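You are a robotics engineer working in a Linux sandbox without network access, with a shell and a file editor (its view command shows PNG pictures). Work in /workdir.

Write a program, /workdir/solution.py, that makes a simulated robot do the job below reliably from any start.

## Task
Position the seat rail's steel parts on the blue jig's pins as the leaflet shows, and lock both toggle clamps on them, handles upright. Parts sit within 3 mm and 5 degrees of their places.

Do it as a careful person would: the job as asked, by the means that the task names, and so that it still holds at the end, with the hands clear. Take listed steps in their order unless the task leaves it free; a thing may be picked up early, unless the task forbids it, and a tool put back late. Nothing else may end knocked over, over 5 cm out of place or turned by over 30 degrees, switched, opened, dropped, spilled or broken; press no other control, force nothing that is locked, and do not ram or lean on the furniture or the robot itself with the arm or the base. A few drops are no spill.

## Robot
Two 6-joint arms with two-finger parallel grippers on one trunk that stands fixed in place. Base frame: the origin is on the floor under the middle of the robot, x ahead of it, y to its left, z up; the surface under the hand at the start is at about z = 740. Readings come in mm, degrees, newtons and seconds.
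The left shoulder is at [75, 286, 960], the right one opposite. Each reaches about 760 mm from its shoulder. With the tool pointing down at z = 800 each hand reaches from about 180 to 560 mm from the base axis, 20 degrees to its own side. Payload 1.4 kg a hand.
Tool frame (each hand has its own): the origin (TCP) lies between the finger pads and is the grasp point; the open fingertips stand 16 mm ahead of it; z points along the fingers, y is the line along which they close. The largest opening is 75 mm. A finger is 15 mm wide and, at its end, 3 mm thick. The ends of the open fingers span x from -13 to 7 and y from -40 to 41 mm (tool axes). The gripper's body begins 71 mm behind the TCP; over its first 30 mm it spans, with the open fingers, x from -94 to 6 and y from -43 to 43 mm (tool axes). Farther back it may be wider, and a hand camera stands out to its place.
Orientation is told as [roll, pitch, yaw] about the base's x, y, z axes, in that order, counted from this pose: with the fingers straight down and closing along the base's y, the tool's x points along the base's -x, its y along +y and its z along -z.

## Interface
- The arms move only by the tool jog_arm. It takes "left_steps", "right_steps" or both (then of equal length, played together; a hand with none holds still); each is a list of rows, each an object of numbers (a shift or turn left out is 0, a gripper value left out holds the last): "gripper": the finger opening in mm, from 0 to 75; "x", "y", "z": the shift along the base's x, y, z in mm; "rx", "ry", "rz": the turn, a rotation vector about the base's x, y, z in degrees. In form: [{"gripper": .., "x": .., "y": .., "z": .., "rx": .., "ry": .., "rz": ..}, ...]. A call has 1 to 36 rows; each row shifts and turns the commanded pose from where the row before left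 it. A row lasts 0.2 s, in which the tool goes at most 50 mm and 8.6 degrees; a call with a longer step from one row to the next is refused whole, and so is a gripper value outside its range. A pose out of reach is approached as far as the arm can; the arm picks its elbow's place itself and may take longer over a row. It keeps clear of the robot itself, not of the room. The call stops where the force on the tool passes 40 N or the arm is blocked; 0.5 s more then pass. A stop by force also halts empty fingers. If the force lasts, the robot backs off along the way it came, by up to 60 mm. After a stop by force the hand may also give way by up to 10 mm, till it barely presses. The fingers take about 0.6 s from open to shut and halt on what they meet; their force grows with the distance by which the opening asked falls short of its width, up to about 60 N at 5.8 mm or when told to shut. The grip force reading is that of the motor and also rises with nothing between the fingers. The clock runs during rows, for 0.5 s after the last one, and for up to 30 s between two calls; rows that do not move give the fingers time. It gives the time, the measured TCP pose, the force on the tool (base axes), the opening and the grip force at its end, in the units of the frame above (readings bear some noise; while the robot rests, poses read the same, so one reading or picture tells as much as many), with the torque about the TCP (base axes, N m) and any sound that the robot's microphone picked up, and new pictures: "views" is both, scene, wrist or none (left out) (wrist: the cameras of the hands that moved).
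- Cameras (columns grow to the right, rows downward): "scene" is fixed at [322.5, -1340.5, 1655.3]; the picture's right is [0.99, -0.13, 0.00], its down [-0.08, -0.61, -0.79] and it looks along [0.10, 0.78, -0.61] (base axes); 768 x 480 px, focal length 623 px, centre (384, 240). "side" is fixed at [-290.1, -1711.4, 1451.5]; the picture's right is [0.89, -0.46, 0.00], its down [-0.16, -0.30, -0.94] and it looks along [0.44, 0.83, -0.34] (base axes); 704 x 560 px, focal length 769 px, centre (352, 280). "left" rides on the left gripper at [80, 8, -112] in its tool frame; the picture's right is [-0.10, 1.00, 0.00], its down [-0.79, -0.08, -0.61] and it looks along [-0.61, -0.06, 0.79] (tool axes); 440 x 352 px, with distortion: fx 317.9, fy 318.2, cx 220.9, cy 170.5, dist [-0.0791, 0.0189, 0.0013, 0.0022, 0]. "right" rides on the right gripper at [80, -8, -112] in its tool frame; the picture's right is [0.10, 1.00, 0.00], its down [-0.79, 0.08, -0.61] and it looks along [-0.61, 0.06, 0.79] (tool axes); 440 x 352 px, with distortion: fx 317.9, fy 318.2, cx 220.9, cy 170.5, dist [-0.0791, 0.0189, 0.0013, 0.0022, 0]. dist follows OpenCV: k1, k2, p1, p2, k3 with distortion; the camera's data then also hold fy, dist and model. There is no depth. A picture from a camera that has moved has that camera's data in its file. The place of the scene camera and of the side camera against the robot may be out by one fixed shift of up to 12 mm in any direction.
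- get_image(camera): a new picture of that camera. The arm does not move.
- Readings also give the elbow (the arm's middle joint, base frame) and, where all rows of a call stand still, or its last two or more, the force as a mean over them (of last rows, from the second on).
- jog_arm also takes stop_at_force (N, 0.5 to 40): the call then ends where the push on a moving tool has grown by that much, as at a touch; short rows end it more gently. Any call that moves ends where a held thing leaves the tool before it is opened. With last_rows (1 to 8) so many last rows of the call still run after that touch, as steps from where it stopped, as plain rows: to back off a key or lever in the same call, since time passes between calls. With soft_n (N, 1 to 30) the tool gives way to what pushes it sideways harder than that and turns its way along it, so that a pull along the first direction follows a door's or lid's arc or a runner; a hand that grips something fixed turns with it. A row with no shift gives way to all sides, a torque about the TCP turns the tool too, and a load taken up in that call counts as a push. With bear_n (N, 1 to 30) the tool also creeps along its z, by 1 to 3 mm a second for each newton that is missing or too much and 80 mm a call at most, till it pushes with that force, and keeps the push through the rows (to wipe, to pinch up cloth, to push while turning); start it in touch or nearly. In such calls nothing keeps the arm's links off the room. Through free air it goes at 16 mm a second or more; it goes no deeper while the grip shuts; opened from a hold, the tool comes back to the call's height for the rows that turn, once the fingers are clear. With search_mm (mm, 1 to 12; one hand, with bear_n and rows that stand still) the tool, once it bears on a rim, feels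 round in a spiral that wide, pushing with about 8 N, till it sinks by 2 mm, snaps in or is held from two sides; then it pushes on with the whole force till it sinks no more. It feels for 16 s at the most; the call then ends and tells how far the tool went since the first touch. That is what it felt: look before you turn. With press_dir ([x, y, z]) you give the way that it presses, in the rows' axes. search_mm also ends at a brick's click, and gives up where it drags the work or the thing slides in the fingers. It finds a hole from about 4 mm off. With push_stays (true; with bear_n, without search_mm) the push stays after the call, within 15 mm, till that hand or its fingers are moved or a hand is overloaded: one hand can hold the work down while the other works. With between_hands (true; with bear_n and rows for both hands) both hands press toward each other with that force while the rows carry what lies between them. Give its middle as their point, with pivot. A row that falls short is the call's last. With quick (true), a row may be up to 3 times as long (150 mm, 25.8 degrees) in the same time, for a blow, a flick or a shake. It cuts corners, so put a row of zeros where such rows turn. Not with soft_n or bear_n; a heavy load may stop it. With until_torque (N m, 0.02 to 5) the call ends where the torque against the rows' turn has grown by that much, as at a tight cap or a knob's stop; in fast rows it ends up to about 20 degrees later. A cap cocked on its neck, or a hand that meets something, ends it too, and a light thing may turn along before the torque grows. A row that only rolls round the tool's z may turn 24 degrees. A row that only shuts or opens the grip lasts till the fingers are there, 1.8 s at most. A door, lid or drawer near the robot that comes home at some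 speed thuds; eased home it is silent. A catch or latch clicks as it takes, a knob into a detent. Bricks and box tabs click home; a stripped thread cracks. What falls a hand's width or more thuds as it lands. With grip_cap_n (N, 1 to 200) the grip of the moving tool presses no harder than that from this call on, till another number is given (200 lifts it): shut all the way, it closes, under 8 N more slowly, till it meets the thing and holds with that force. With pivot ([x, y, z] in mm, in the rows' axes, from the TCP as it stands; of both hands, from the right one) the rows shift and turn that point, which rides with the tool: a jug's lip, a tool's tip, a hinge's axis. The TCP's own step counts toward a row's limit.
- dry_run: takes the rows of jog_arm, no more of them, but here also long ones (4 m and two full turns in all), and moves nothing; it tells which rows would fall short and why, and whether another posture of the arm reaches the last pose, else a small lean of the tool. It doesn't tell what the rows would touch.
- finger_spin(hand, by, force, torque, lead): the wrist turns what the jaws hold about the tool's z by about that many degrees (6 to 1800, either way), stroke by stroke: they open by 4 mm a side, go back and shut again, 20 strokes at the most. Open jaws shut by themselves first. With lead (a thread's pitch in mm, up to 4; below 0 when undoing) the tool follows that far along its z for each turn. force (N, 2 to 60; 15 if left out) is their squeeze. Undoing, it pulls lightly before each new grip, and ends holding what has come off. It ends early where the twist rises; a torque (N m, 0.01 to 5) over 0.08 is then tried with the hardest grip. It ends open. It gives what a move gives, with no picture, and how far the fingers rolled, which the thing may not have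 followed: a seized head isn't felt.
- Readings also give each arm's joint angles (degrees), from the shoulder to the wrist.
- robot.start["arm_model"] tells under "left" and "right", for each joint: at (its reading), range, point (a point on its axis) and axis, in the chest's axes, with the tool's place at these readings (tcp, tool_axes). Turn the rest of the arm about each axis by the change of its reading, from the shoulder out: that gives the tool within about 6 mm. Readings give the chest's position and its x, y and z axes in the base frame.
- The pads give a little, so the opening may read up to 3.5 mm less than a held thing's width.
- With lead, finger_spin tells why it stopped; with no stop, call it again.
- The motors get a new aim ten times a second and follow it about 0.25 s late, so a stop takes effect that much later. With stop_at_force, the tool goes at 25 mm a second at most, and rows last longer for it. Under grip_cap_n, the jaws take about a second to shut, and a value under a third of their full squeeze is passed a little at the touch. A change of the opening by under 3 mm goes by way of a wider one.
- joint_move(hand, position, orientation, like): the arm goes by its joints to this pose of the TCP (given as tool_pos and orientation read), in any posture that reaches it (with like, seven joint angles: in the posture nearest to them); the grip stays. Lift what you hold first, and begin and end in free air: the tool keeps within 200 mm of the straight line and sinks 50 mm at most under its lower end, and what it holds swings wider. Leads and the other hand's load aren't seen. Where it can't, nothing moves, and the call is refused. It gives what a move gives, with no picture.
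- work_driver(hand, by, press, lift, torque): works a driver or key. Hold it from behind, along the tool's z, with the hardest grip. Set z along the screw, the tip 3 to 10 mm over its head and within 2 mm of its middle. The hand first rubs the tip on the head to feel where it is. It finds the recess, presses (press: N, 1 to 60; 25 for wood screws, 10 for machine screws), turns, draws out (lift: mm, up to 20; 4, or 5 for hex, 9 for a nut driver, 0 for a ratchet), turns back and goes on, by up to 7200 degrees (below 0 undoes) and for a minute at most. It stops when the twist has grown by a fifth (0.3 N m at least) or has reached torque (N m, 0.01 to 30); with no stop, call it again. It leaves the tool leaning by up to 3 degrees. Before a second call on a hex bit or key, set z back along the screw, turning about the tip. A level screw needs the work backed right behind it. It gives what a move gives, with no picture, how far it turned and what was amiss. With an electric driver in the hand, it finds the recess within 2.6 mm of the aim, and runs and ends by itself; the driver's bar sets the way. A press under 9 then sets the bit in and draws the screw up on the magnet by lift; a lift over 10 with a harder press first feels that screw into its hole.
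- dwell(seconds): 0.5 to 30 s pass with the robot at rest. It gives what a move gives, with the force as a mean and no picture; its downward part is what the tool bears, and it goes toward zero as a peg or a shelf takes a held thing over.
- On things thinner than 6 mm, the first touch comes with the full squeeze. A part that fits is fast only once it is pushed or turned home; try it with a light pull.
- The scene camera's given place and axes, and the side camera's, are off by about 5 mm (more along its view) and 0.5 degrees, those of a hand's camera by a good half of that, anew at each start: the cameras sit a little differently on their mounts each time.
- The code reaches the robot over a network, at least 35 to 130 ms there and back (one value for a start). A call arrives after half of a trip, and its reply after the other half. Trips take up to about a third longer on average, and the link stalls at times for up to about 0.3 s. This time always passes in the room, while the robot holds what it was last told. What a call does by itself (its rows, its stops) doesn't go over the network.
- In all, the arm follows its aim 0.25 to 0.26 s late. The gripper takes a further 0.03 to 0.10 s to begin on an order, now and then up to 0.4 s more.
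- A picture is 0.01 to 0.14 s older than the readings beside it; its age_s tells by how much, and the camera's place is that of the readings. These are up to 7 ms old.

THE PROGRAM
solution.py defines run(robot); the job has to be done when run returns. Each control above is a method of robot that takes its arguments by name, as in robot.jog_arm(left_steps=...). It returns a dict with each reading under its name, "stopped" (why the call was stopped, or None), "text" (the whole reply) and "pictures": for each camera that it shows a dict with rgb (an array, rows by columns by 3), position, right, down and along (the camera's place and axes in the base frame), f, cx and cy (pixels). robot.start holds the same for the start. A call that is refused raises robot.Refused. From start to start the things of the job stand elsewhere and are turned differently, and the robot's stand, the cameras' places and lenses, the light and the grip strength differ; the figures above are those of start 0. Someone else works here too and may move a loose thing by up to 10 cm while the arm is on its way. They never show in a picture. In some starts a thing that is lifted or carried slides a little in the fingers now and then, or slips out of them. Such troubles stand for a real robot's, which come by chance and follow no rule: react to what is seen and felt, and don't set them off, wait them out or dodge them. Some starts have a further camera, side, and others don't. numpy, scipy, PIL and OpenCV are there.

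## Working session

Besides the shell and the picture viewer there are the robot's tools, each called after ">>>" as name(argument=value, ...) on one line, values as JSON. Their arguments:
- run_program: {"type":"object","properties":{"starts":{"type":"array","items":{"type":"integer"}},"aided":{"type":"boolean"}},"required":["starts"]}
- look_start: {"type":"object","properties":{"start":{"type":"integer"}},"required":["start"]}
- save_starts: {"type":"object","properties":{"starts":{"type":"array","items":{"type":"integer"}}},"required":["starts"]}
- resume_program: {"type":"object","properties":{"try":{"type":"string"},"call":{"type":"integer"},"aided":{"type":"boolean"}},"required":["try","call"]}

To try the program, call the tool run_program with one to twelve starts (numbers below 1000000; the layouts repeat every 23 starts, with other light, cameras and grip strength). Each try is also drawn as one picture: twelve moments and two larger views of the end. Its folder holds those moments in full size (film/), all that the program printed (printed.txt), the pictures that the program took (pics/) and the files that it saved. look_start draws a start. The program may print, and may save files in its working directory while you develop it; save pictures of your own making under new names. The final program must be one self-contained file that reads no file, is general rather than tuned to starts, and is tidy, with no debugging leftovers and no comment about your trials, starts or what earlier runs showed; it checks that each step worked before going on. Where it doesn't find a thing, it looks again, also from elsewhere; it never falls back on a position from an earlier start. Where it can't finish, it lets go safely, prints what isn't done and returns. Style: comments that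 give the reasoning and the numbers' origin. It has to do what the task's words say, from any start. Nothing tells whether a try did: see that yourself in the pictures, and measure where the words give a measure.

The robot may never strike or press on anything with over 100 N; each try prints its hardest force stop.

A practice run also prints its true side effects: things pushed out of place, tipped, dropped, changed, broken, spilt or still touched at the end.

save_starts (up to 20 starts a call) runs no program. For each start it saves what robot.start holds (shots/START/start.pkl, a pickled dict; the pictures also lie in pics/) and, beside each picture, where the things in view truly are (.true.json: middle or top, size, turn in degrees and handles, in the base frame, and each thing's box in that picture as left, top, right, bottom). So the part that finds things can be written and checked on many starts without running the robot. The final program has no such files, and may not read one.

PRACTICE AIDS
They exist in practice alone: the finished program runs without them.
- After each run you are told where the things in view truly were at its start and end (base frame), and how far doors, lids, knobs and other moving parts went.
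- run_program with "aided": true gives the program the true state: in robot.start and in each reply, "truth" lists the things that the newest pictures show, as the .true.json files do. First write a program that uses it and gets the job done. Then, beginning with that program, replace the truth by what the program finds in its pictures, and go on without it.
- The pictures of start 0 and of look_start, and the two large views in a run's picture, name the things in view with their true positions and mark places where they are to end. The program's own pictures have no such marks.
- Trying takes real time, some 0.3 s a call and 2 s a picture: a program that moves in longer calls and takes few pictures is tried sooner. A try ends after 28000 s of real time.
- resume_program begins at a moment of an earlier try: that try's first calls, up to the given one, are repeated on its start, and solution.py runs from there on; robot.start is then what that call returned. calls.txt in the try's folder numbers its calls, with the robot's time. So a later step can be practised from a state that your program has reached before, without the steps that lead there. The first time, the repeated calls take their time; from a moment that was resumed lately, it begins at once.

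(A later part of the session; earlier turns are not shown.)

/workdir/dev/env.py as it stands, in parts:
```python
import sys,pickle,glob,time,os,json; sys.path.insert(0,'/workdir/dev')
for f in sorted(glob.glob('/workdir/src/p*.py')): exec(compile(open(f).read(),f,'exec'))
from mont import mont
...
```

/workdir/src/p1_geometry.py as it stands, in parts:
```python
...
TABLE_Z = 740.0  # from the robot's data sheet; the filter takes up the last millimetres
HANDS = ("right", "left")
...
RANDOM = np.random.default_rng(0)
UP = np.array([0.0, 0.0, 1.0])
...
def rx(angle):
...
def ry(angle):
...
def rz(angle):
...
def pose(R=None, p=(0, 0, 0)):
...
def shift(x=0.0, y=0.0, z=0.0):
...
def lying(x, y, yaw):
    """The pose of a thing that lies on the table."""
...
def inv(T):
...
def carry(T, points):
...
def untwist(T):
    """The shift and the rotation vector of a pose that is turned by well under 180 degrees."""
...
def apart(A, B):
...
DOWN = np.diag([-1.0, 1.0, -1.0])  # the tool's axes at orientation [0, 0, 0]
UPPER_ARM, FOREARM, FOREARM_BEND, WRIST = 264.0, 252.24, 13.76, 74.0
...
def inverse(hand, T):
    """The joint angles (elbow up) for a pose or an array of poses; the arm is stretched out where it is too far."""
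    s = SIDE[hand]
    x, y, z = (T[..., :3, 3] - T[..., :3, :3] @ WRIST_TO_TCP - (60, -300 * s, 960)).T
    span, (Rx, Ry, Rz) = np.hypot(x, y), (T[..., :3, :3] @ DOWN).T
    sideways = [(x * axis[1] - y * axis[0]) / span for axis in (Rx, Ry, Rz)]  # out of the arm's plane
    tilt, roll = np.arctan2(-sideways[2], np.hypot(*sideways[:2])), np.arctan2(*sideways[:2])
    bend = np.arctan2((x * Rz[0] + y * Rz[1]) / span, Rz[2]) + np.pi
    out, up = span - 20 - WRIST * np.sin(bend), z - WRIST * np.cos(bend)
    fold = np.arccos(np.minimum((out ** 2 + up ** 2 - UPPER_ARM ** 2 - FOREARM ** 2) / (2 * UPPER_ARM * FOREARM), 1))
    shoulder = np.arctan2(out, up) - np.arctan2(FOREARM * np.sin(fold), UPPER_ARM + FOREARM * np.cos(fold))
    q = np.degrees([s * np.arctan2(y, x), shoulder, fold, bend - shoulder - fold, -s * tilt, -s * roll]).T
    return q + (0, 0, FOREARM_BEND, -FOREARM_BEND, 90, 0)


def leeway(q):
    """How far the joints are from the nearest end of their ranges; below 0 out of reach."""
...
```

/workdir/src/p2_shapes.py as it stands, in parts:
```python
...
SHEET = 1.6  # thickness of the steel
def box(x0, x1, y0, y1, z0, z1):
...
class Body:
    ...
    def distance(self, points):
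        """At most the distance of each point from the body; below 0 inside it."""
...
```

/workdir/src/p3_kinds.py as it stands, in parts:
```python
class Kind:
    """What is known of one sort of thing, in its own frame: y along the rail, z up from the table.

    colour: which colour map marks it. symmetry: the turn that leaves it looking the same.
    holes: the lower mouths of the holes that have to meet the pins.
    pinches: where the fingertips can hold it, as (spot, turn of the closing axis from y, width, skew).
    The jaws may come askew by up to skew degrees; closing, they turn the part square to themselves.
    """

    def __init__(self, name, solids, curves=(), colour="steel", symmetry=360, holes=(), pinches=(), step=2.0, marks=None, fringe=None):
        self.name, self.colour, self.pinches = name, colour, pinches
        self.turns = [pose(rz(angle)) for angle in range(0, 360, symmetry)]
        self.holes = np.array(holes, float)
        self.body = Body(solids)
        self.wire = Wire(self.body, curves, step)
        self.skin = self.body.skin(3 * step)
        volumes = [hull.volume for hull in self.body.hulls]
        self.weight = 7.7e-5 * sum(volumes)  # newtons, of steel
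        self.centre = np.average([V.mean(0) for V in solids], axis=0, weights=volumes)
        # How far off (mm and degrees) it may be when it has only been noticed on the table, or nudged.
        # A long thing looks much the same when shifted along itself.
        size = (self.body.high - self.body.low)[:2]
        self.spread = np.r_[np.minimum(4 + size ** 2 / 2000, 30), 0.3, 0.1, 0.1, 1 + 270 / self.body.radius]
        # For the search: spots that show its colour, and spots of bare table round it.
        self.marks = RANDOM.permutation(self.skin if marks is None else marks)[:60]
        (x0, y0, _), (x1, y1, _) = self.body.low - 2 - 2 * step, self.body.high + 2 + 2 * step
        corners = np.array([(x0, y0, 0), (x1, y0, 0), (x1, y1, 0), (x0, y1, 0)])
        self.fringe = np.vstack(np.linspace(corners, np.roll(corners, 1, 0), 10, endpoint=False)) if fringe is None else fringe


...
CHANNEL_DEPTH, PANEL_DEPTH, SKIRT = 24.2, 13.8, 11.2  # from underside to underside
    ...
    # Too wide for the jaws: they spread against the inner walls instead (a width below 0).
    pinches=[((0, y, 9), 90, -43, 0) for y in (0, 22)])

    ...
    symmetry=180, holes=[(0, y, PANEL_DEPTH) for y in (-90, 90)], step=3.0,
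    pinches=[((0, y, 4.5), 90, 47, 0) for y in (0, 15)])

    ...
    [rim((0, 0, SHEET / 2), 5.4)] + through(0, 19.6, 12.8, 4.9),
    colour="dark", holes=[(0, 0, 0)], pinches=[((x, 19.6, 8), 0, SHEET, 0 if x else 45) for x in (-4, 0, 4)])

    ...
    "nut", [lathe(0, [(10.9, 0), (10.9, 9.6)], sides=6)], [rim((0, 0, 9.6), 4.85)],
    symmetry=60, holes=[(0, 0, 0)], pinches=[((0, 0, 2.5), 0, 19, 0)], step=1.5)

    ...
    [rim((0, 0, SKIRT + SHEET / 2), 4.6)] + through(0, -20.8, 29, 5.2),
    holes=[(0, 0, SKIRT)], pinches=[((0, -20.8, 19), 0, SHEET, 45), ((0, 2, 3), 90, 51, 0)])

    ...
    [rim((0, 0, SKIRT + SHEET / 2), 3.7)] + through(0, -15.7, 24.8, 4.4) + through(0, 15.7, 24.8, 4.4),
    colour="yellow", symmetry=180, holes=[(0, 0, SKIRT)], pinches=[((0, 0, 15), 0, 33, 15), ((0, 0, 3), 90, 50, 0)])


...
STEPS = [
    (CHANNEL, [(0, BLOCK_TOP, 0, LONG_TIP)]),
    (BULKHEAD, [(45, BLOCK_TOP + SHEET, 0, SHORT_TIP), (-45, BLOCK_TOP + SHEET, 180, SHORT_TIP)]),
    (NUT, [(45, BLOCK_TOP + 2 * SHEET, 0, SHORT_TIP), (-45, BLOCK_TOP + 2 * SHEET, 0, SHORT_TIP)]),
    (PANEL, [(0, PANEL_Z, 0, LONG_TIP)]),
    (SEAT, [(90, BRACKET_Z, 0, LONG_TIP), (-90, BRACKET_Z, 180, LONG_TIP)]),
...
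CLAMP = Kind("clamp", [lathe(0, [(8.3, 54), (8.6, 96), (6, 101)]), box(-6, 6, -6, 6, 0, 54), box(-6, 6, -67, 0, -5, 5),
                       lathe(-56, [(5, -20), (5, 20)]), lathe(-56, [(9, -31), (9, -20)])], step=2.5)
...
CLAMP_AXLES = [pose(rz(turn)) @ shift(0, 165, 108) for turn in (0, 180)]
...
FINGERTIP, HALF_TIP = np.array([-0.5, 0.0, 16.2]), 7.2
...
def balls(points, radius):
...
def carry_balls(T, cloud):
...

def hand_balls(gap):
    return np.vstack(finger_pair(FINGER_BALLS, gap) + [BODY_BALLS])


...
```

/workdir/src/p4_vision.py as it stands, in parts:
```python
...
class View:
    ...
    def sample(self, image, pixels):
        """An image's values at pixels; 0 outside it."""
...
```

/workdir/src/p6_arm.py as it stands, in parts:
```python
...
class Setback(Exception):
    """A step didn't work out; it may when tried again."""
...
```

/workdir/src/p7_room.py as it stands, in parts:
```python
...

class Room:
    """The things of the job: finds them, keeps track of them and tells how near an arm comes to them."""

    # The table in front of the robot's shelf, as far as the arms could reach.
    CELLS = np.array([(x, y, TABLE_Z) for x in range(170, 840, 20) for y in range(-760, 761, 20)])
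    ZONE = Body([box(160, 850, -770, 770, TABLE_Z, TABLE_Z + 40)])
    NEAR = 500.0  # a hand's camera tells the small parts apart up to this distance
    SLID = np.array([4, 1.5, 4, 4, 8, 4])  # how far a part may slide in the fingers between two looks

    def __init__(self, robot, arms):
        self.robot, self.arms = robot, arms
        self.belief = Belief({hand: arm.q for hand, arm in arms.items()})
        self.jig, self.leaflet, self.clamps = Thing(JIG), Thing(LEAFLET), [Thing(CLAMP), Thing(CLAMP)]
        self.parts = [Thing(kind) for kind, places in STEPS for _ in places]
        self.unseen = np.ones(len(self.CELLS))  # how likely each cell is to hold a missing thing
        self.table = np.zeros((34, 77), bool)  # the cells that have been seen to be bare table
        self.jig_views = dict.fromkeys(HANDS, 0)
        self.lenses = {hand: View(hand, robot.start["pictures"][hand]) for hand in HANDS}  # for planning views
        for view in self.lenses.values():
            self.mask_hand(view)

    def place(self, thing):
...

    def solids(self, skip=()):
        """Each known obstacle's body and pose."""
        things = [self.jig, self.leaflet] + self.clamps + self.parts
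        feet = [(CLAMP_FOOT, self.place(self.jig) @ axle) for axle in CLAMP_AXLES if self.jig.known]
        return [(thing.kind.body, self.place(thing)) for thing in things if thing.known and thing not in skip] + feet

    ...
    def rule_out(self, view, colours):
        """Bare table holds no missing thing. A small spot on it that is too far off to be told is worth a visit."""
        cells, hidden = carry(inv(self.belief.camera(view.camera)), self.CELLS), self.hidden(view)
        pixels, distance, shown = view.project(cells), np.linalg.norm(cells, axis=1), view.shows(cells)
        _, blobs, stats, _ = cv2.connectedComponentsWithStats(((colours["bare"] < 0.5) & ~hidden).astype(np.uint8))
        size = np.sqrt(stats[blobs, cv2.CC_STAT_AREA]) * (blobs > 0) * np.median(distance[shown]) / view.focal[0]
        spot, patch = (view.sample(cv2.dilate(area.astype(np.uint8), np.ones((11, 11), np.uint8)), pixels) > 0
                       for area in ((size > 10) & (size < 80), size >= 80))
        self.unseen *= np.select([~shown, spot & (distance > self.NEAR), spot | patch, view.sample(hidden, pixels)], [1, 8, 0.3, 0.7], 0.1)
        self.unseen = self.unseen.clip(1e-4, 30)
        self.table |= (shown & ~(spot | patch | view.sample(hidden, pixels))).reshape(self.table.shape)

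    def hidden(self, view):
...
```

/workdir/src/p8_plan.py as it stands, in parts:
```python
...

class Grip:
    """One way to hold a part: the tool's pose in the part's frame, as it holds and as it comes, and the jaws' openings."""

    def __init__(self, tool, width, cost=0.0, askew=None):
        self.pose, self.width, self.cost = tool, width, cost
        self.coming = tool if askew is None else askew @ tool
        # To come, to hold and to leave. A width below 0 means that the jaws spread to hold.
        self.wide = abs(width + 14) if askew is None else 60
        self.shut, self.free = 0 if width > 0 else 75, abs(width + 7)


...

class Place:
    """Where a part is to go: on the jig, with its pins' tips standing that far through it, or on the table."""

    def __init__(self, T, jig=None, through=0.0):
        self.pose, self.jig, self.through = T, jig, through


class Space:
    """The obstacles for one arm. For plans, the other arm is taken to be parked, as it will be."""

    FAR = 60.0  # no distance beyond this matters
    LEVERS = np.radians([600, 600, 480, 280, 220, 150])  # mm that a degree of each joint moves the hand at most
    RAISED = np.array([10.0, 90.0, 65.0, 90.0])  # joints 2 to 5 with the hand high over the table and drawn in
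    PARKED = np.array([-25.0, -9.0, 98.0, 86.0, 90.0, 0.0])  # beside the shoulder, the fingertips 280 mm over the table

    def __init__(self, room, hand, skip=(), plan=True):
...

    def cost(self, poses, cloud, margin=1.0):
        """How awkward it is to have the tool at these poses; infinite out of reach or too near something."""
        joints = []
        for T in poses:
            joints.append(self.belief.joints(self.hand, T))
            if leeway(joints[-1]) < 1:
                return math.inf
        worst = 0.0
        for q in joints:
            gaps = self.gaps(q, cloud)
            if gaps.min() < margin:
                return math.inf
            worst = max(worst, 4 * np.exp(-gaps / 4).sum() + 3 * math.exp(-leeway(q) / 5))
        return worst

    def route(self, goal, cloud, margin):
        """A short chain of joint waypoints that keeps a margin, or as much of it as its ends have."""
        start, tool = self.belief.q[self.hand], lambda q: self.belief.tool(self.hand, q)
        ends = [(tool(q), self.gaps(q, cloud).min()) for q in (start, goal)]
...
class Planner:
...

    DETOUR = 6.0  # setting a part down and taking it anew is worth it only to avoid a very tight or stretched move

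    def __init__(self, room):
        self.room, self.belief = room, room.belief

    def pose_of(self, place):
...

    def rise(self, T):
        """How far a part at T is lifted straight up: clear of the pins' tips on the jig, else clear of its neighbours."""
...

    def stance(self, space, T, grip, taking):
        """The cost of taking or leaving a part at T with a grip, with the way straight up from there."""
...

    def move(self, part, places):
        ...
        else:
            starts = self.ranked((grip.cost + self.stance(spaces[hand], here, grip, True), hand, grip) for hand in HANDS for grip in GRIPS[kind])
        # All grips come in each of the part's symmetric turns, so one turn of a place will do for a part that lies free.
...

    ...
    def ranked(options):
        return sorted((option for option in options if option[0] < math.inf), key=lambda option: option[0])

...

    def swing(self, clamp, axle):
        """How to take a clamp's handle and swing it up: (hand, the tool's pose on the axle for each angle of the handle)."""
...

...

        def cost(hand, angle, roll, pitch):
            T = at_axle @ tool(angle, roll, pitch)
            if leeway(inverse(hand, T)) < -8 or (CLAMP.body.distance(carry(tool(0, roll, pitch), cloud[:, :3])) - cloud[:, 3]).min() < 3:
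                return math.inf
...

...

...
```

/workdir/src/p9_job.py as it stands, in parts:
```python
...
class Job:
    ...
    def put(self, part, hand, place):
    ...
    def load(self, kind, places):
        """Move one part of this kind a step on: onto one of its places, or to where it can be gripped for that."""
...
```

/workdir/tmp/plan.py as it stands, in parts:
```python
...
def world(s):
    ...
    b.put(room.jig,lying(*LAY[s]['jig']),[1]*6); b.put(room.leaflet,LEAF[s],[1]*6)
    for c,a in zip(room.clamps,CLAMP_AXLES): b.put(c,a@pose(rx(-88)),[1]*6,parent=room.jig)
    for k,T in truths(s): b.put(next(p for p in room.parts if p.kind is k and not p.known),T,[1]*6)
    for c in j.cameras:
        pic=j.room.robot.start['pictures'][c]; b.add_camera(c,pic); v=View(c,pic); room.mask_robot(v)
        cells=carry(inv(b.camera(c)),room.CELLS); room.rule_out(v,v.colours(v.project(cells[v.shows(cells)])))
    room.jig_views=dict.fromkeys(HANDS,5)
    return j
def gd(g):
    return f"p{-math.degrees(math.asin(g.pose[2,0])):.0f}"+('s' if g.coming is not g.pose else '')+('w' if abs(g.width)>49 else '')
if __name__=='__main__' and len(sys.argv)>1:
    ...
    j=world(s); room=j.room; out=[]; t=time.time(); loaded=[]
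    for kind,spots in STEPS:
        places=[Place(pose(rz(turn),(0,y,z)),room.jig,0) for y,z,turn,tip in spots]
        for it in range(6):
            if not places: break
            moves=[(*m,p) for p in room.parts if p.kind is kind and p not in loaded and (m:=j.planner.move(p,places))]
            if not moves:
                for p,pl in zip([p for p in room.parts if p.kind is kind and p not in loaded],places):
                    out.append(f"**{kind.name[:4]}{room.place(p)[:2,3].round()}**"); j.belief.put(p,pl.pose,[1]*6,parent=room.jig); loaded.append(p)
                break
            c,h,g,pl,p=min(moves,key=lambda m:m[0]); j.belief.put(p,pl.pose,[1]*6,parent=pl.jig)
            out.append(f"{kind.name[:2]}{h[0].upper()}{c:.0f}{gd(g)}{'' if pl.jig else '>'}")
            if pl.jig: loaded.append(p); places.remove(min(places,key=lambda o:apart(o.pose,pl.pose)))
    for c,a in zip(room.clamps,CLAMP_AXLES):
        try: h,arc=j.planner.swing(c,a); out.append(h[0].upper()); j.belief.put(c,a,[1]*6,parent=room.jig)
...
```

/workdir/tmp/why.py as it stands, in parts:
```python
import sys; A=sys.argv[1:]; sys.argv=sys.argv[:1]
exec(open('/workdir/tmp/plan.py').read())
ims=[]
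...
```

```bash
cd /workdir; cat > dev/ed.py <<'E'
import glob as _g
def _file(text):
    fs=[f for f in sorted(_g.glob('/workdir/src/p*.py')) if text in open(f).read()]
    if len(fs)!=1: print('EDIT FAILED',len(fs),repr(text[:90])); return None
    return fs[0]
def sub(old, new):
    fn=_file(old)
    if fn:
        s=open(fn).read()
        if s.count(old)!=1: print('EDIT AMBIGUOUS',repr(old[:90])); return
        open(fn,'w').write(s.replace(old,new))
def between(a, b, new):
    fn=_file(a)
    if fn:
        s=open(fn).read(); i=s.index(a); j=s.find(b,i) if b else len(s)
        if j<0 or s.count(a)!=1: print('EDIT END FAILED',repr(a[:60]),repr(b)); return
        open(fn,'w').write(s[:i]+new+s[j:])
E
cat > tmp/e1.py <<'E'
exec(open('/workdir/dev/ed.py').read())
sub('fold = np.arccos(np.minimum((out ** 2 + up ** 2 - UPPER_ARM ** 2 - FOREARM ** 2) / (2 * UPPER_ARM * FOREARM), 1))','fold = np.arccos(np.clip((out ** 2 + up ** 2 - UPPER_ARM ** 2 - FOREARM ** 2) / (2 * UPPER_ARM * FOREARM), -1, 1))')
sub('''    The jaws may come askew by up to skew degrees; closing, they turn the part square to themselves.''','''    The jaws may come askew by up to skew degrees and lean by half that; closing, they square the part to themselves.''')
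sub('pinches=[((0, y, 9), 90, -43, 0) for y in (0, 22)])','pinches=[((0, y, 9), 90, -43, 8) for y in (0, 22)])')
sub('pinches=[((0, y, 4.5), 90, 47, 0) for y in (0, 15)])','pinches=[((0, y, 4.5), 90, 47, 8) for y in (0, 15)])')
sub('0, SHEET, 0 if x else 45) for x in (-4, 0, 4)])','0, SHEET, 45) for x in (-4, 0, 4)])')
sub('pinches=[((0, 0, 2.5), 0, 19, 0)]','pinches=[((0, 0, 2.5), 0, 19, 25)]')
sub('((0, 2, 3), 90, 51, 0)])','((0, 2, 3), 90, 51, 15)])')
sub('''    colour="yellow", symmetry=180, holes=[(0, 0, SKIRT)], pinches=[((0, 0, 15), 0, 33, 15), ((0, 0, 3), 90, 50, 0)])''','''    colour="yellow", symmetry=180, holes=[(0, 0, SKIRT)],
    pinches=[((0, 0, 15), 0, 33, 20), ((0, 0, 3), 90, 50, 15), ((0, 15.7, 22), 0, SHEET, 45)])''')
between('class Grip:','class Place:','''BLOCKED = 1000.0  # the cost of what can't be done; the farther from possible, the more is added


def ranked(options):
    """The possible ones of some (cost, ...) tuples, cheapest first."""
    return sorted((option for option in options if option[0] < BLOCKED), key=lambda option: option[0])


class Grip:
    """One way to hold a part: the tool's pose in the part's frame, and the jaws' openings."""

    def __init__(self, tool, width):
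        self.pose, self.width, self.cost = tool, width, 0.0
        self.coming, self.way = tool, UP  # the pose before the jaws close, and the way out from there
        # To come, to hold and to leave. A width below 0 means that the jaws spread to hold.
        self.wide, self.shut, self.free = abs(width + 14), 0 if width > 0 else 75, abs(width + 7)

    @classmethod
    def shaped(cls, kind, pinch, turn, pitch, skew=0.0, lean=0.0, slant=0.0, higher=0.0):
        """A pinch of a part in one of its turns, pitched about the closing axis and coming at a slant between the pads."""
        spot, axis, width, _ = pinch
        at, askew = turn @ pose(rz(axis), spot), pose(rz(skew) @ rx(lean))
        # However it is pitched, a fingertip's lower corner stays at the spot's height.
        tool = pose(ry(-pitch) @ DOWN, (0, 0, higher + HALF_TIP * abs(math.sin(math.radians(pitch))))) @ shift(*-FINGERTIP)
        grip = cls(at @ tool, width)
        grip.coming, grip.way = at @ askew @ tool, (at @ askew)[:3, :3] @ ry(slant) @ UP
        # Pitched fingers hold a long part at a corner only, about which its weight can swing it.
        grip.cost = ((pitch / (12 if kind.body.radius > 100 else 30)) ** 2 + (kind.weight * spot[1] / 70) ** 2
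                     + (width != kind.pinches[0][2]) + abs(skew) / 6 + abs(lean) / 3 + abs(slant) / 20 + higher)
        return grip

    def fits(self, kind):
        """Whether the hand keeps off the part, with the jaws set to pass it by 3 mm a side."""
        def clear(tool, gap):
            cloud = carry_balls(tool, hand_balls(gap))
            return (kind.body.distance(cloud[:, :3]) - cloud[:, 3]).min() > 0.5

        for width in self.width + np.array([14, 22, 32, 44, 58]):
            if width * self.width > 0 and width <= 75 and clear(self.coming, abs(width - 6)):
                self.wide = abs(width)
                return clear(self.coming, self.wide) and clear(self.pose, self.free)
        return False


def pinchings(kind):
    """Each pinch in each of the part's symmetric turns, with the hand either way round."""
    found = {}
    for (spot, axis, width, skew), turn, flip in itertools.product(kind.pinches, kind.turns, (0, 180)):
        found.setdefault(tuple((turn @ pose(rz(axis + flip), spot)).round(2).flat), ((spot, axis + flip, width, skew), turn))
    return list(found.values())


GRIPS = {kind: [grip for pinching in pinchings(kind) for pitch in range(-30, 51, 10) if (grip := Grip.shaped(kind, *pinching, pitch)).fits(kind)]
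         for kind, _ in STEPS}


''')
between('    def cost(self, poses, cloud','    def route(','''    def cost(self, poses, cloud, margin=1.0):
        """How awkward it is to have the tool at these poses."""
        joints = []
        for T in poses:
            joints.append(self.belief.joints(self.hand, T))
            if leeway(joints[-1]) < 1:
                return BLOCKED + self.FAR - leeway(joints[-1])
        worst = 0.0
        for q in joints:
            gaps = self.gaps(q, cloud)
            if gaps.min() < margin:
                return BLOCKED + margin - gaps.min()
            worst = max(worst, 4 * np.exp(-gaps / 4).sum() + 3 * math.exp(-leeway(q) / 5))
        return worst

''')
between('    def stance(self','    def swing(','''    def stance(self, space, kind, T, grip, taking):
        """The cost of taking or leaving a part at T with a grip, with the way out from there."""
        tool, way = (grip.coming, grip.way) if taking else (grip.pose, UP)
        frames = [T @ shift(*way * height) for height in np.linspace(0, self.rise(T), 5)]
        cost = space.cost([frame @ tool for frame in frames], hand_balls(grip.wide if taking else grip.free))
        if cost < BLOCKED and way[2] < 0.99:  # at a slant, the part itself may meet something
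            cost = max(cost, space.cost([frame @ tool for frame in frames[2:]], balls(carry(inv(tool), kind.skin), 0)))
        return cost

    def odd_grips(self, spaces, kind, T):
        """For a part that is far off or hemmed in: grips that come askew, leaning or at a slant, bred from random ones."""
        choices = [(hand, *pinching) for hand in HANDS for pinching in pinchings(kind)]

        def trial(choice, genes):
            (hand, pinch, turn), genes = choice, genes.clip(-1, 1)
            grip = Grip.shaped(kind, pinch, turn, *(genes * (45, pinch[3], pinch[3] / 2, 60, 2) + (9, 0, 0, 0, 2)))
            spare = leeway(self.belief.joints(hand, T @ grip.coming))
            if spare < 1:
                return BLOCKED + Space.FAR - spare, choice, genes, grip
            cost = self.stance(spaces[hand], kind, T, grip, True) if grip.fits(kind) else 2 * BLOCKED
            return cost + grip.cost * (1 if cost < BLOCKED else 0.1), choice, genes, grip

        # Each choice keeps its own best, so that a near miss doesn't crowd out the others.
        best = [min((trial(choice, RANDOM.uniform(-1, 1, 5)) for _ in range(40)), key=lambda entry: entry[0]) for choice in choices]
        for kept, stride in ((12, 0.5), (8, 0.4), (5, 0.25), (3, 0.15), (3, 0.08)):
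            best = sorted(best, key=lambda entry: entry[0])[:kept]
            for k, _ in itertools.product(range(len(best)), range(40)):
                _, choice, genes, _ = best[k]
                best[k] = min(best[k], trial(choice, genes + RANDOM.normal(0, stride, 5) * (RANDOM.random(5) < 0.5)), key=lambda entry: entry[0])
        return [(cost, choice[0], grip) for cost, choice, _, grip in ranked(best)]

    def move(self, part, places):
        """The best next move of a part toward one of these places: (cost, hand, grip, place), or None."""
        room, kind, here = self.room, part.kind, self.room.place(part)
        spaces = {hand: Space(room, hand, skip=[part]) for hand in HANDS}
        plain = [(hand, grip) for hand in HANDS for grip in GRIPS[kind]]
        if part.parent in HANDS:
            starts = [(0.0, part.parent, Grip(inv(here) @ self.belief.tool(part.parent), part.grip.width))]
        else:
            starts = ranked((grip.cost + self.stance(spaces[hand], kind, here, grip, True), hand, grip) for hand, grip in plain)
            if not starts or starts[0][0] > self.AWKWARD:
                starts = ranked(starts + self.odd_grips(spaces, kind, here))

        def finish(hand, grip, turns):
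            goals = [Place(place.pose @ turn, place.jig, place.through) for place in places for turn in turns]
            return min(((self.stance(spaces[hand], kind, self.pose_of(goal), grip, False), goal) for goal in goals), key=lambda end: end[0])

        # The plain grips come in each of the part's symmetric turns, so one turn of a place will do for them.
        ends = {(hand, grip): finish(hand, grip, kind.turns[:1]) for hand, grip in plain}
        options = []
        for cost, hand, grip in starts:
            more, goal = ends.get((hand, grip)) or finish(hand, grip, kind.turns)
            options.append((cost + more, hand, grip, goal))
        to_go = np.array([ends[hand, grip][0] for hand, grip in plain])
        if starts and min(option[0] for option in options) > starts[0][0] + self.DETOUR + to_go.min():
            options += self.detours(part, spaces, starts, plain, to_go)
        return next(iter(ranked(options)), None)

    def detours(self, part, spaces, starts, plain, ends):
        """A move to a spot on the table from which other grips, by way of one more spot at most, get the part to its place."""
        kind, here, spots = part.kind, self.room.place(part), np.array(list(itertools.islice(self.free_spots(part), 800))).reshape(-1, 4, 4)
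        grips = [start[1:] for start in starts] + plain
        # The cost of each grip at each spot is guessed from its reach, and worked out when the best chain needs it.
        spare = np.array([leeway(inverse(hand, spots @ grip.pose)) for hand, grip in grips])
        table, exact = np.where(spare > 0, 3 + 6 * np.exp(-spare.clip(0) / 8), BLOCKED), np.zeros(spare.shape, bool)
        first, own = (np.array(costs)[:, None] for costs in ([start[0] for start in starts], [grip.cost for _, grip in plain]))
        halt = self.DETOUR + np.linalg.norm(spots[:, :3, 3] - here[:3, 3], axis=1) / 300
        for rounds in range(400 if len(spots) else 0):
            guess = table + ~exact * (rounds / 100)  # ever less hope in the untried
            lay, take = guess[:len(starts)] + halt, guess[len(starts):]
            last = own + take + ends[:, None]
            second = take + halt + last.min(0)
            onward = own + take + np.minimum(ends, second.min(1))[:, None]
            total = first + lay + onward.min(0)
            start, spot = np.unravel_index(total.argmin(), total.shape)
            if total[start, spot] >= BLOCKED:
                break
            k = onward[:, spot].argmin()
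            chain = [(start, spot), (len(starts) + k, spot)]
            if second[k].min() < ends[k]:
                chain += [(len(starts) + k, second[k].argmin()), (len(starts) + last[:, second[k].argmin()].argmin(), second[k].argmin())]
            link = next((link for link in chain if not exact[link]), None)
            if link is None:
                return [(total[start, spot], *grips[start], Place(spots[spot]))]
            hand, grip = grips[link[0]]
            table[link], exact[link] = self.stance(spaces[hand], kind, spots[link[1]], grip, link[0] >= len(starts)), True
        return []

    def free_spots(self, part):
        """Poses on the table, 15 mm clear of all else. The table is sure to lie between the things that were found on it."""
        room, skin = self.room, part.kind.skin[::3]
        solids, edges = [(body, inv(T)) for body, T in room.solids(skip=[part])], ConvexHull(room.ground).equations
        for x, y, yaw in RANDOM.uniform((200, -560, 0), (640, 560, 360), (12000, 3)):
            spot = lying(x, y, yaw)
            if (carry(spot, 0.7 * skin)[:, :2] @ edges[:, :2].T + edges[:, 2]).max() < 0 and all(
                    body.distance(carry(into @ spot, skin)).min() > 15 for body, into in solids
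                    if np.linalg.norm((into @ spot)[:3, 3] - body.middle) < body.radius + part.kind.body.radius + 30):
                yield spot

''')
s=open('/workdir/src/p8_plan.py').read().replace('self.ranked(','ranked(').replace('< math.inf','< BLOCKED').replace('return math.inf','return BLOCKED')
open('/workdir/src/p8_plan.py','w').write(s)
sub('''to avoid a very tight or stretched move
''','''to avoid a very tight or stretched move
    AWKWARD = 9.0  # a grip that costs more has under 3 mm or 2 degrees to spare, or is far from plain
''')
sub('''        self.table = np.zeros((34, 77), bool)  # the cells that have been seen to be bare table
''','''        self.ground = np.zeros((0, 2))  # spots where things have been seen to stand on the table
''')
sub('''        self.table |= (shown & ~(spot | patch | view.sample(hidden, pixels))).reshape(self.table.shape)
''','')
sub('''    def solids(self, skip=()):''','''    def note_ground(self):
        for thing in [self.jig, self.leaflet] + self.parts:
            if thing.known and thing.parent is None:
                points = carry(self.place(thing), thing.kind.skin)
                self.ground = np.vstack([self.ground, points[points[:, 2] < TABLE_Z + 5, :2]])
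        self.ground = self.ground[ConvexHull(self.ground).vertices]

    def solids(self, skip=()):''')
s=open('/workdir/tmp/plan.py').read()
i=s.index("    for c in j.cameras:"); k=s.index("    room.jig_views=")
s=s[:i]+"    room.note_ground()\n"+s[k:]
s=s.replace("('s' if g.coming is not g.pose else '')","('' if np.allclose(g.coming,g.pose) else 's%d,%d,%d'%(*untwist(inv(g.pose)@g.coming)[[5,3]],math.degrees(math.acos(g.way[2]))))")
open('/workdir/tmp/plan.py','w').write(s)
E
python3 tmp/e1.py; export OMP_NUM_THREADS=1; python3 tmp/plan.py 0 && (python3 tmp/plan.py 5 6 8 9 11 12 > tmp/o1.txt 2>&1 &  python3 tmp/plan.py 13 16 20 21 22 > tmp/o2.txt 2>&1; wait); cat tmp/o1.txt tmp/o2.txt
```

```text
0 51s **chan[574. 275.]** buR3p20 buR3p20 nuR9p10 nuR10p30 paR3p-0 seR2p30 seR16p-26s-7,3,0w> seR1p20 beR8p-0> beR2p10 R R
5 44s chL1p-0 buL3p20 buL11p-0> buL4p30 nuR20p-0> nuL9p10 nuR22p-20> nuL10p10 paR12p-0> paL3p-0 seL1p10 seR3p40 beL5p-0w L L
6 28s chL8p-0> chR1p-0 buR3p20 buR10p-10> buR3p20 nuR10p30 nuL20p-0> nuR10p30 paR4p-0 seR3p30 seL3p40 beR3p20 R R
8 86s chL3p10 buL3p20 buR22p14s33,0,8> buL4p20 nuL9p10 nuL21p20> nuL10p30 paR13p-0> paL4p10 seR1p20 seL10p10> seL2p30 beR10p-0> beL2p10 L R
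9 79s chR1p-0 buR3p20 buR3p20 nuR13p30 nuL21p-19s-3,1,1> nuR9p10 paR3p-0 seR2p30 seL9p20> seR1p10 beR10p-0> beR2p-0 R R
11 69s chR2p-0 buR3p20 buR4p40 nuR9p10 nuL26p-23s17,-7,5> nuR9p10 paR3p-0 seR2p30 seL9p10> seR1p20 beR2p10 R R
12 54s chL9p-0> chR2p-0 buL4p30 buL13p40> buR3p20 nuR9p10 nuL20p-0> nuR10p30 paR4p-0 seL2p30 seR12p-30> seR1p10 beR15p9s1,-10,10> beR3p20 L R
13 98s chR3p10 buR3p20 buL10p10> buR3p20 nuR22p-0> nuR10p10 nuR24p-36s1,-1,18> nuR10p10 paR3p-0 seR2p20 seL8p-0> seR1p10 beR3p-0 R R
16 51s **chan[375. 223.]** buR3p20 buR4p10 nuR10p30 nuL21p-10> nuR10p30 paR4p-0 seR3p40 seL16p54s0,-1,3> seR2p30 beR2p20 L R
20 30s **chan[264. 256.]** buR4p40 buR5p40 **nut[ 607. -242.]** **nut[347.  51.]** **pane[ 745. -328.]** seL14p-20w> seL2p-20 **seat[ 792. -204.]** beR4p40 R R
21 45s **chan[364. 253.]** buR3p20 buR4p10 nuL21p10> nuR9p10 nuR24p30> nuR11p30 paR4p10 seR1p10 seR2p20 beR12p-10w L R
22 203s chL13p-13s0,0,5> chL3p10 buL6p30 buR19p-34s-6,14,8> buL3p20 nuR20p-10> nuR9p10 nuL25p-36s0,-4,3> nuL9p10 paR12p-0> paR3p-0 seR1p10 seL2p20 beL2p10 R R
```

```bash
cd /workdir; ls shots/20/pics; python3 -c "
import json
d=json.load(open('shots/20/pics/000_scene.true.json'))
print(type(d), d.keys() if isinstance(d,dict) else len(d))
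for t in (d['things'] if isinstance(d,dict) else d): print(t)
if isinstance(d,dict): print({k:v for k,v in d.items() if k!='things'})
" | cut -c1-330
```

```text
000_left.json
000_left.png
000_left.true.json
000_right.json
000_right.png
000_right.true.json
000_scene.json
000_scene.png
000_scene.true.json
000_side.json
000_side.png
000_side.true.json
<class 'dict'> dict_keys(['time_s', 'things'])
{'name': 'deep rail channel', 'centre': [264.0, 256.0, 753.0], 'size': [240.0, 84.0, 26.0], 'yaw': 27.0, 'tilt': 0, 'foot_top_z': [740.0, 766.0], 'box': [191, 153, 305, 200]}
{'name': 'shallow closing panel', 'centre': [745.0, -328.0, 748.0], 'size': [240.0, 84.0, 16.0], 'yaw': 136.0, 'tilt': 0, 'foot_top_z': [740.0, 756.0], 'box': [405, 348, 569, 480]}
{'name': 'dark bulkhead', 'centre': [392.0, -89.0, 751.0], 'size': [37.0, 49.0, 23.0], 'yaw': -21.0, 'tilt': 0, 'foot_top_z': [740.0, 763.0], 'box': [260, 276, 291, 300]}
{'name': 'weld nut', 'centre': [607.0, -242.0, 745.0], 'size': [19.0, 22.0, 10.0], 'yaw': -110.0, 'tilt': 0, 'foot_top_z': [740.0, 750.0], 'box': [385, 350, 398, 365]}
{'name': 'seat bracket', 'centre': [437.0, 237.0, 759.0], 'size': [51.0, 52.0, 39.0], 'yaw': 101.0, 'tilt': 0, 'foot_top_z': [740.0, 779.0], 'box': [311, 178, 322, 196]}
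{'name': 'dark bulkhead', 'centre': [423.0, 19.0, 751.0], 'size': [37.0, 49.0, 23.0], 'yaw': 100.0, 'tilt': 0, 'foot_top_z': [740.0, 763.0], 'box': [289, 236, 315, 258]}
{'name': 'weld nut', 'centre': [347.0, 51.0, 745.0], 'size': [19.0, 22.0, 10.0], 'yaw': -23.0, 'tilt': 0, 'foot_top_z': [740.0, 750.0], 'box': [260, 233, 272, 243]}
{'name': 'seat bracket', 'centre': [789.0, -201.0, 759.0], 'size': [51.0, 52.0, 39.0], 'yaw': 140.0, 'tilt': 0, 'foot_top_z': [740.0, 779.0], 'box': [482, 324, 525, 361]}
{'name': 'belt bracket', 'centre': [475.0, -53.0, 757.0], 'size': [33.0, 52.0, 35.0], 'yaw': 42.0, 'tilt': 0, 'foot_top_z': [740.0, 775.0], 'box': [309, 257, 339, 288]}
{'name': 'red toggle clamp', 'centre': [430.0, 181.0, 851.0], 'handles': [[417.0, 194.0, 850.0]], 'moves': 'turns', 'axis': [-0.71, -0.71, 0.0], 'pivot': [472.0, 139.0, 848.0], 'now': 88.0, 'shut_open': [0.0, 88.0], 'box': [299, 148, 329, 172]}
{'name': 'red toggle clamp arm', 'centre': [476.0, 135.0, 891.0], 'moves': 'turns', 'axis': [-0.71, -0.71, 0.0], 'pivot': [472.0, 139.0, 848.0], 'now': 88.0, 'shut_open': [-3.0, 91.0], 'box': [325, 141, 344, 176]}
{'name': 'leaflet', 'centre': [705.0, 293.0, 873.0], 'size': [420.0, 193.0, 265.0], 'yaw': -40.0, 'tilt': 0, 'foot_top_z': [740.0, 1005.0], 'box': [349, 35, 559, 236]}
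{'time_s': 0.0}
```

View /workdir/shots/20/pics/000_scene.png

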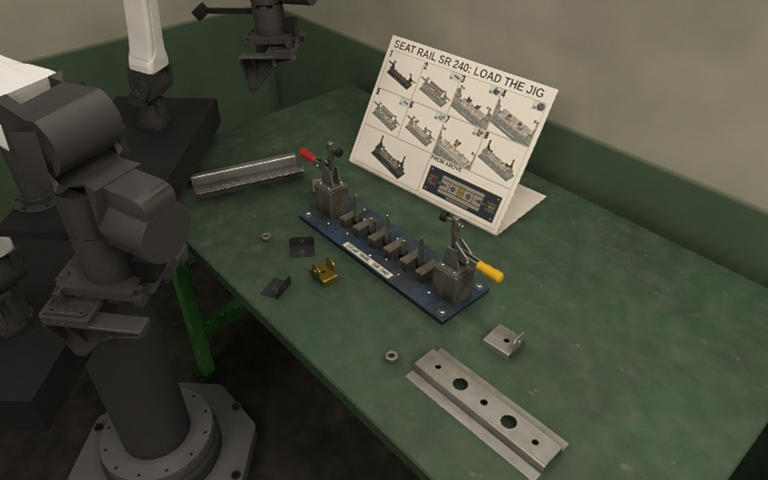

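```bash
cd /workdir; cat > tmp/e2.py <<'E'
exec(open('/workdir/dev/ed.py').read())
between('class Place:','class Space:','')
sub('''class Room:''','''class Place:
    """Where a part is to go: on the jig, with its pins' tips standing that far through it, or on the table."""

    def __init__(self, T, jig=None, through=0.0):
        self.pose, self.jig, self.through = T, jig, through


class Room:''')
sub('''        self.ground = np.zeros((0, 2))  # spots where things have been seen to stand on the table
''','''        self.ground = np.zeros((2, 2))  # a rectangle that is sure to be table, as two corners in the jig's frame
        self.places = {kind: [Place(pose(rz(turn), (0, y, z)), self.jig, tip - z - kind.holes[0, 2]) for y, z, turn, tip in spots]
                       for kind, spots in STEPS}
        self.loaded = {}  # each part that has been seen to sit on the jig, and its place
''')
between('    def note_ground(self):','    def solids(self','''    def vacant(self, kind):
        return [place for place in self.places[kind] if place not in self.loaded.values()]

    def loose(self):
        return [part for part in self.parts if part.known and part.parent is None]

    def note_ground(self):
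        """The jig is bolted square to the table, so the table spans at least the things on it."""
        for thing in [self.jig, self.leaflet] + self.loose():
            points = np.vstack([self.ground, carry(inv(self.place(self.jig)) @ self.place(thing), thing.kind.skin)[:, :2]])
            self.ground = np.array([points.min(0), points.max(0)])

''')
between('    def move(self, part, places):','    def detours(','''    def next_move(self, parts):
        """The best next move toward getting one of these parts onto the jig: (cost, part, hand, grip, place)."""
        room = self.room
        for odd in (False, True):
            moves = ranked(move for part in parts for move in self.moves(part, odd))
            if moves and (odd or moves[0][0] < self.AWKWARD[moves[0][1].kind]):
                return moves[0]
        # Other loose parts may be in the way. Then one of them is laid aside first.
        for part in [part for part in parts if part.parent not in HANDS]:
            others = [other for other in room.loose() if other is not part]
            for _, _, _, grip, place in self.moves(part, True, ignore=others):
                there, hand = self.pose_of(place), hand_balls(grip.wide)
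                needed = np.vstack([carry_balls(room.place(part) @ grip.coming, hand), carry_balls(there @ grip.pose, hand),
                                    balls(carry(there, part.kind.skin), self.SPACING - 5)])
                for other in others:
                    if clearance(other.kind.body, room.place(other), needed) < 5:
                        for move in self.moves(other, True, aside=needed):
                            return move
        raise Setback(f"no way to move the {parts[0].kind.name} is within reach")

    def moves(self, part, odd, ignore=(), aside=None):
        """The best move of a part, if it has one: to its place, or else, or if it is to go aside from a cloud, on the table."""
        room, kind, here = self.room, part.kind, self.room.place(part)
        spaces = {hand: Space(room, hand, skip=[part, *ignore]) for hand in HANDS}
        plain = [(hand, grip) for hand in HANDS for grip in GRIPS[kind]]
        if part.parent in HANDS:
            starts = [(0.0, part.parent, Grip(inv(here) @ self.belief.tool(part.parent), part.grip.width))]
        else:
            starts = ranked((grip.cost + self.stance(spaces[hand], kind, here, grip, True), hand, grip) for hand, grip in plain)
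            if odd and not (starts and starts[0][0] < self.TIGHT):
                starts = ranked(starts + self.odd_grips(spaces, kind, here))

        def finish(hand, grip, turns):
            goals = [Place(place.pose @ turn, place.jig, place.through) for place in room.vacant(kind) for turn in turns]
            return min(((self.stance(spaces[hand], kind, self.pose_of(goal), grip, False), goal) for goal in goals), key=lambda end: end[0])

        # The plain grips come in each of the part's symmetric turns, so one turn of a place will do for them.
        ends = {(hand, grip): finish(hand, grip, kind.turns[:1]) for hand, grip in plain}
        options, to_go = [], np.array([cost for cost, _ in ends.values()])
        for cost, hand, grip in starts if aside is None else []:
            more, goal = ends.get((hand, grip)) or finish(hand, grip, kind.turns)
            options.append((cost + more, hand, grip, goal))
        if starts and not any(option[0] < starts[0][0] + self.DETOUR + to_go.min() for option in options):
            options += self.detours(part, spaces, starts, plain, to_go, *self.free_spots(part, ignore, aside))
        return [(cost, part, *rest) for cost, *rest in ranked(options)[:1]]

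''')
sub('''    def detours(self, part, spaces, starts, plain, ends):''','''    def detours(self, part, spaces, starts, plain, ends, spots, crowding):''')
sub('''        kind, here, spots = part.kind, self.room.place(part), np.array(list(itertools.islice(self.free_spots(part), 800))).reshape(-1, 4, 4)
        grips = [start[1:] for start in starts] + plain''','''        kind, here, grips = part.kind, self.room.place(part), [start[1:] for start in starts] + plain''')
sub('halt = self.DETOUR + np.linalg.norm(','halt = self.DETOUR * (1 + 2 * crowding) + np.linalg.norm(')
between('    def free_spots(self, part):','    def swing(','''    def free_spots(self, part, ignore, aside):
        """Poses on the table that are clear of a cloud and of all but the ignored things, and how many of those lie on each."""
        room, body = self.room, part.kind.body
        skin, spots = part.kind.skin[::3], self.SPOTS
        # A part may overhang the known table a little.
        corners = (inv(room.place(room.jig)) @ spots @ np.c_[0.7 * box(*np.c_[body.low, body.high].flat), np.ones(8)].T)[:, :2]
        spots = spots[((corners > room.ground[0, :, None]) & (corners < room.ground[1, :, None])).all((1, 2))]

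        def touch(other, T):
            local = inv(T) @ spots
            near = other.distance(local[:, :3, 3]) < body.radius + 2 * self.SPACING
            points = local[near, :3] @ np.c_[skin, np.ones(len(skin))].T
            near[near] = [other.distance(cloud.T).min() < self.SPACING for cloud in points]
            return near

        for solid in room.solids(skip=[part, *ignore]):
            spots = spots[~touch(*solid)]
        spots = spots[:1500]
        if aside is not None:
            spots = spots[[clearance(body, spot, aside) > self.SPACING for spot in spots]]
        return spots, sum(touch(other.kind.body, room.place(other)) for other in ignore)

''')
between('''    AWKWARD = 9.0''','''    def __init__(self, room):''','''    TIGHT = 8.0  # a grip that costs more has under 2 mm or 2 degrees to spare, or is far from plain
    SPACING = 15.0  # between a part that is set down and its neighbours
    SPOTS = np.array([lying(*spot) for spot in RANDOM.uniform((200, -560, 0), (640, 560, 360), (12000, 3))])

''')
sub('''        for odd in (False, True):
            moves = ranked(move for part in parts for move in self.moves(part, odd))
            if moves and (odd or moves[0][0] < self.AWKWARD[moves[0][1].kind]):
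                return moves[0]
''','''        for odd in (False, True):
            moves = ranked(move for part in parts for move in self.moves(part, odd))
            if moves:
                return moves[0]
''')
sub('''            starts = ranked((grip.cost + self.stance(spaces[hand], kind, here, grip, True), hand, grip) for hand, grip in plain)
            if odd and not (starts and starts[0][0] < self.TIGHT):
                starts = ranked(starts + self.odd_grips(spaces, kind, here))
''','''            starts = ranked((grip.cost + self.stance(spaces[hand], kind, here, grip, True), hand, grip) for hand, grip in plain)
            if odd:
                starts = ranked(starts + self.odd_grips(spaces, kind, here))
        if not (starts and (odd or starts[0][0] < self.TIGHT)):
            return []
''')
sub('        if starts and not any(option[0]','        if not any(option[0]')
sub('''def hand_balls(gap):''','''def clearance(body, T, cloud):
    """How near a cloud of balls comes to a body at T."""
    return (body.distance(carry(inv(T), cloud[:, :3])) - cloud[:, 3]).min()


@functools.lru_cache(maxsize=64)
def hand_balls(gap):''')
sub('''            cloud = carry_balls(tool, hand_balls(gap))
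            return (kind.body.distance(cloud[:, :3]) - cloud[:, 3]).min() > 0.5
''','''            return clearance(kind.body, inv(tool), hand_balls(gap)) > 0.5
''')
sub('(CLAMP.body.distance(carry(tool(0, roll, pitch), cloud[:, :3])) - cloud[:, 3]).min() < 3','clearance(CLAMP.body, inv(tool(0, roll, pitch)), cloud) < 3')
s=open('/workdir/tmp/plan.py').read()
i=s.index("    for kind,spots in STEPS:"); k=s.index("    for c,a in zip(room.clamps,CLAMP_AXLES):\n        try")
s=s[:i]+'''    for kind,spots in STEPS:
        for it in range(10):
            if not room.vacant(kind): break
            todo=[p for p in room.loose() if p.kind is kind]; t1=time.time()
            try: c,p,h,g,pl=j.planner.next_move(todo)
            except Setback:
                for p,pl in zip(todo,room.vacant(kind)):
                    out.append(f"**{kind.name[:4]}{room.place(p)[:2,3].round()}**"); j.belief.put(p,pl.pose,[1]*6,parent=room.jig); room.loaded[p]=pl
                break
            j.belief.put(p,pl.pose,[1]*6,parent=pl.jig)
            out.append(f"{p.kind.name[:2]}{h[0].upper()}{c:.0f}{gd(g)}{'' if pl.jig else '>'}"+(f'({time.time()-t1:.0f}s)' if time.time()-t1>10 else ''))
            if pl.jig: room.loaded[p]=min(room.places[kind],key=lambda o:apart(o.pose,pl.pose))
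'''+s[k:]
open('/workdir/tmp/plan.py','w').write(s)
E
python3 tmp/e2.py; export OMP_NUM_THREADS=1; (python3 tmp/plan.py 0 16 1 2 > tmp/o1.txt 2>&1 &  python3 tmp/plan.py 21 22 4 > tmp/o2.txt 2>&1; wait); cat tmp/o1.txt tmp/o2.txt
```

```text
0 148s buL11p20>(59s) seL7p-0>(53s) chL10p10> chR1p-0 buR3p20 buL11p20> buR3p20 nuR9p10 nuR10p30 paR3p-0 seR2p20 seR17p-22s-8,3,1w>(12s) seR1p20 beR8p-0> beR2p10 R R
16 26s chL10p-0> chR3p-10 buR3p20 buR4p10 nuR10p30 nuR22p10> nuR10p30 paR4p-0 seR3p40 seL16p53s0,-1,0> seR5p30 beR2p20 L R
1 22s chR1p-0 buR3p20 buL11p-20> buR3p20 nuR9p10 nuR9p10 paR3p-0 seR3p30 seL9p10> seR1p20 beR6p-10w R R
2 16s chR1p-0 buR5p10 buR13p-10> buR3p20 nuR9p10 nuR11p10 paR3p-0 seR4p50 seR5p-10w beR2p-0 R R
21 32s chL11p-0> chR4p10 buR3p20 buR4p10 nuL21p10> nuR9p10 nuR22p30> nuR10p30 paR4p10 seR1p10 seR2p20 beR12p-10w L R
22 89s chL14p-15s0,0,4>(16s) chL3p10 buL6p30 buR18p-36s-6,12,6>(26s) buL3p20 nuR20p-10> nuR9p10 nuL26p-36s0,-5,4>(18s) nuR10p10 paR12p-0> paR3p-0 seR1p10 seL2p20 beL2p10 R R
4 108s nuL14p-0>(82s) chL8p-0> chR1p-0 buR3p20 buL10p-0> buR3p20 nuR9p10 nuR12p10 paR3p-0 seR2p10 seL16p40w> seR1p10 beR2p10 R R
```

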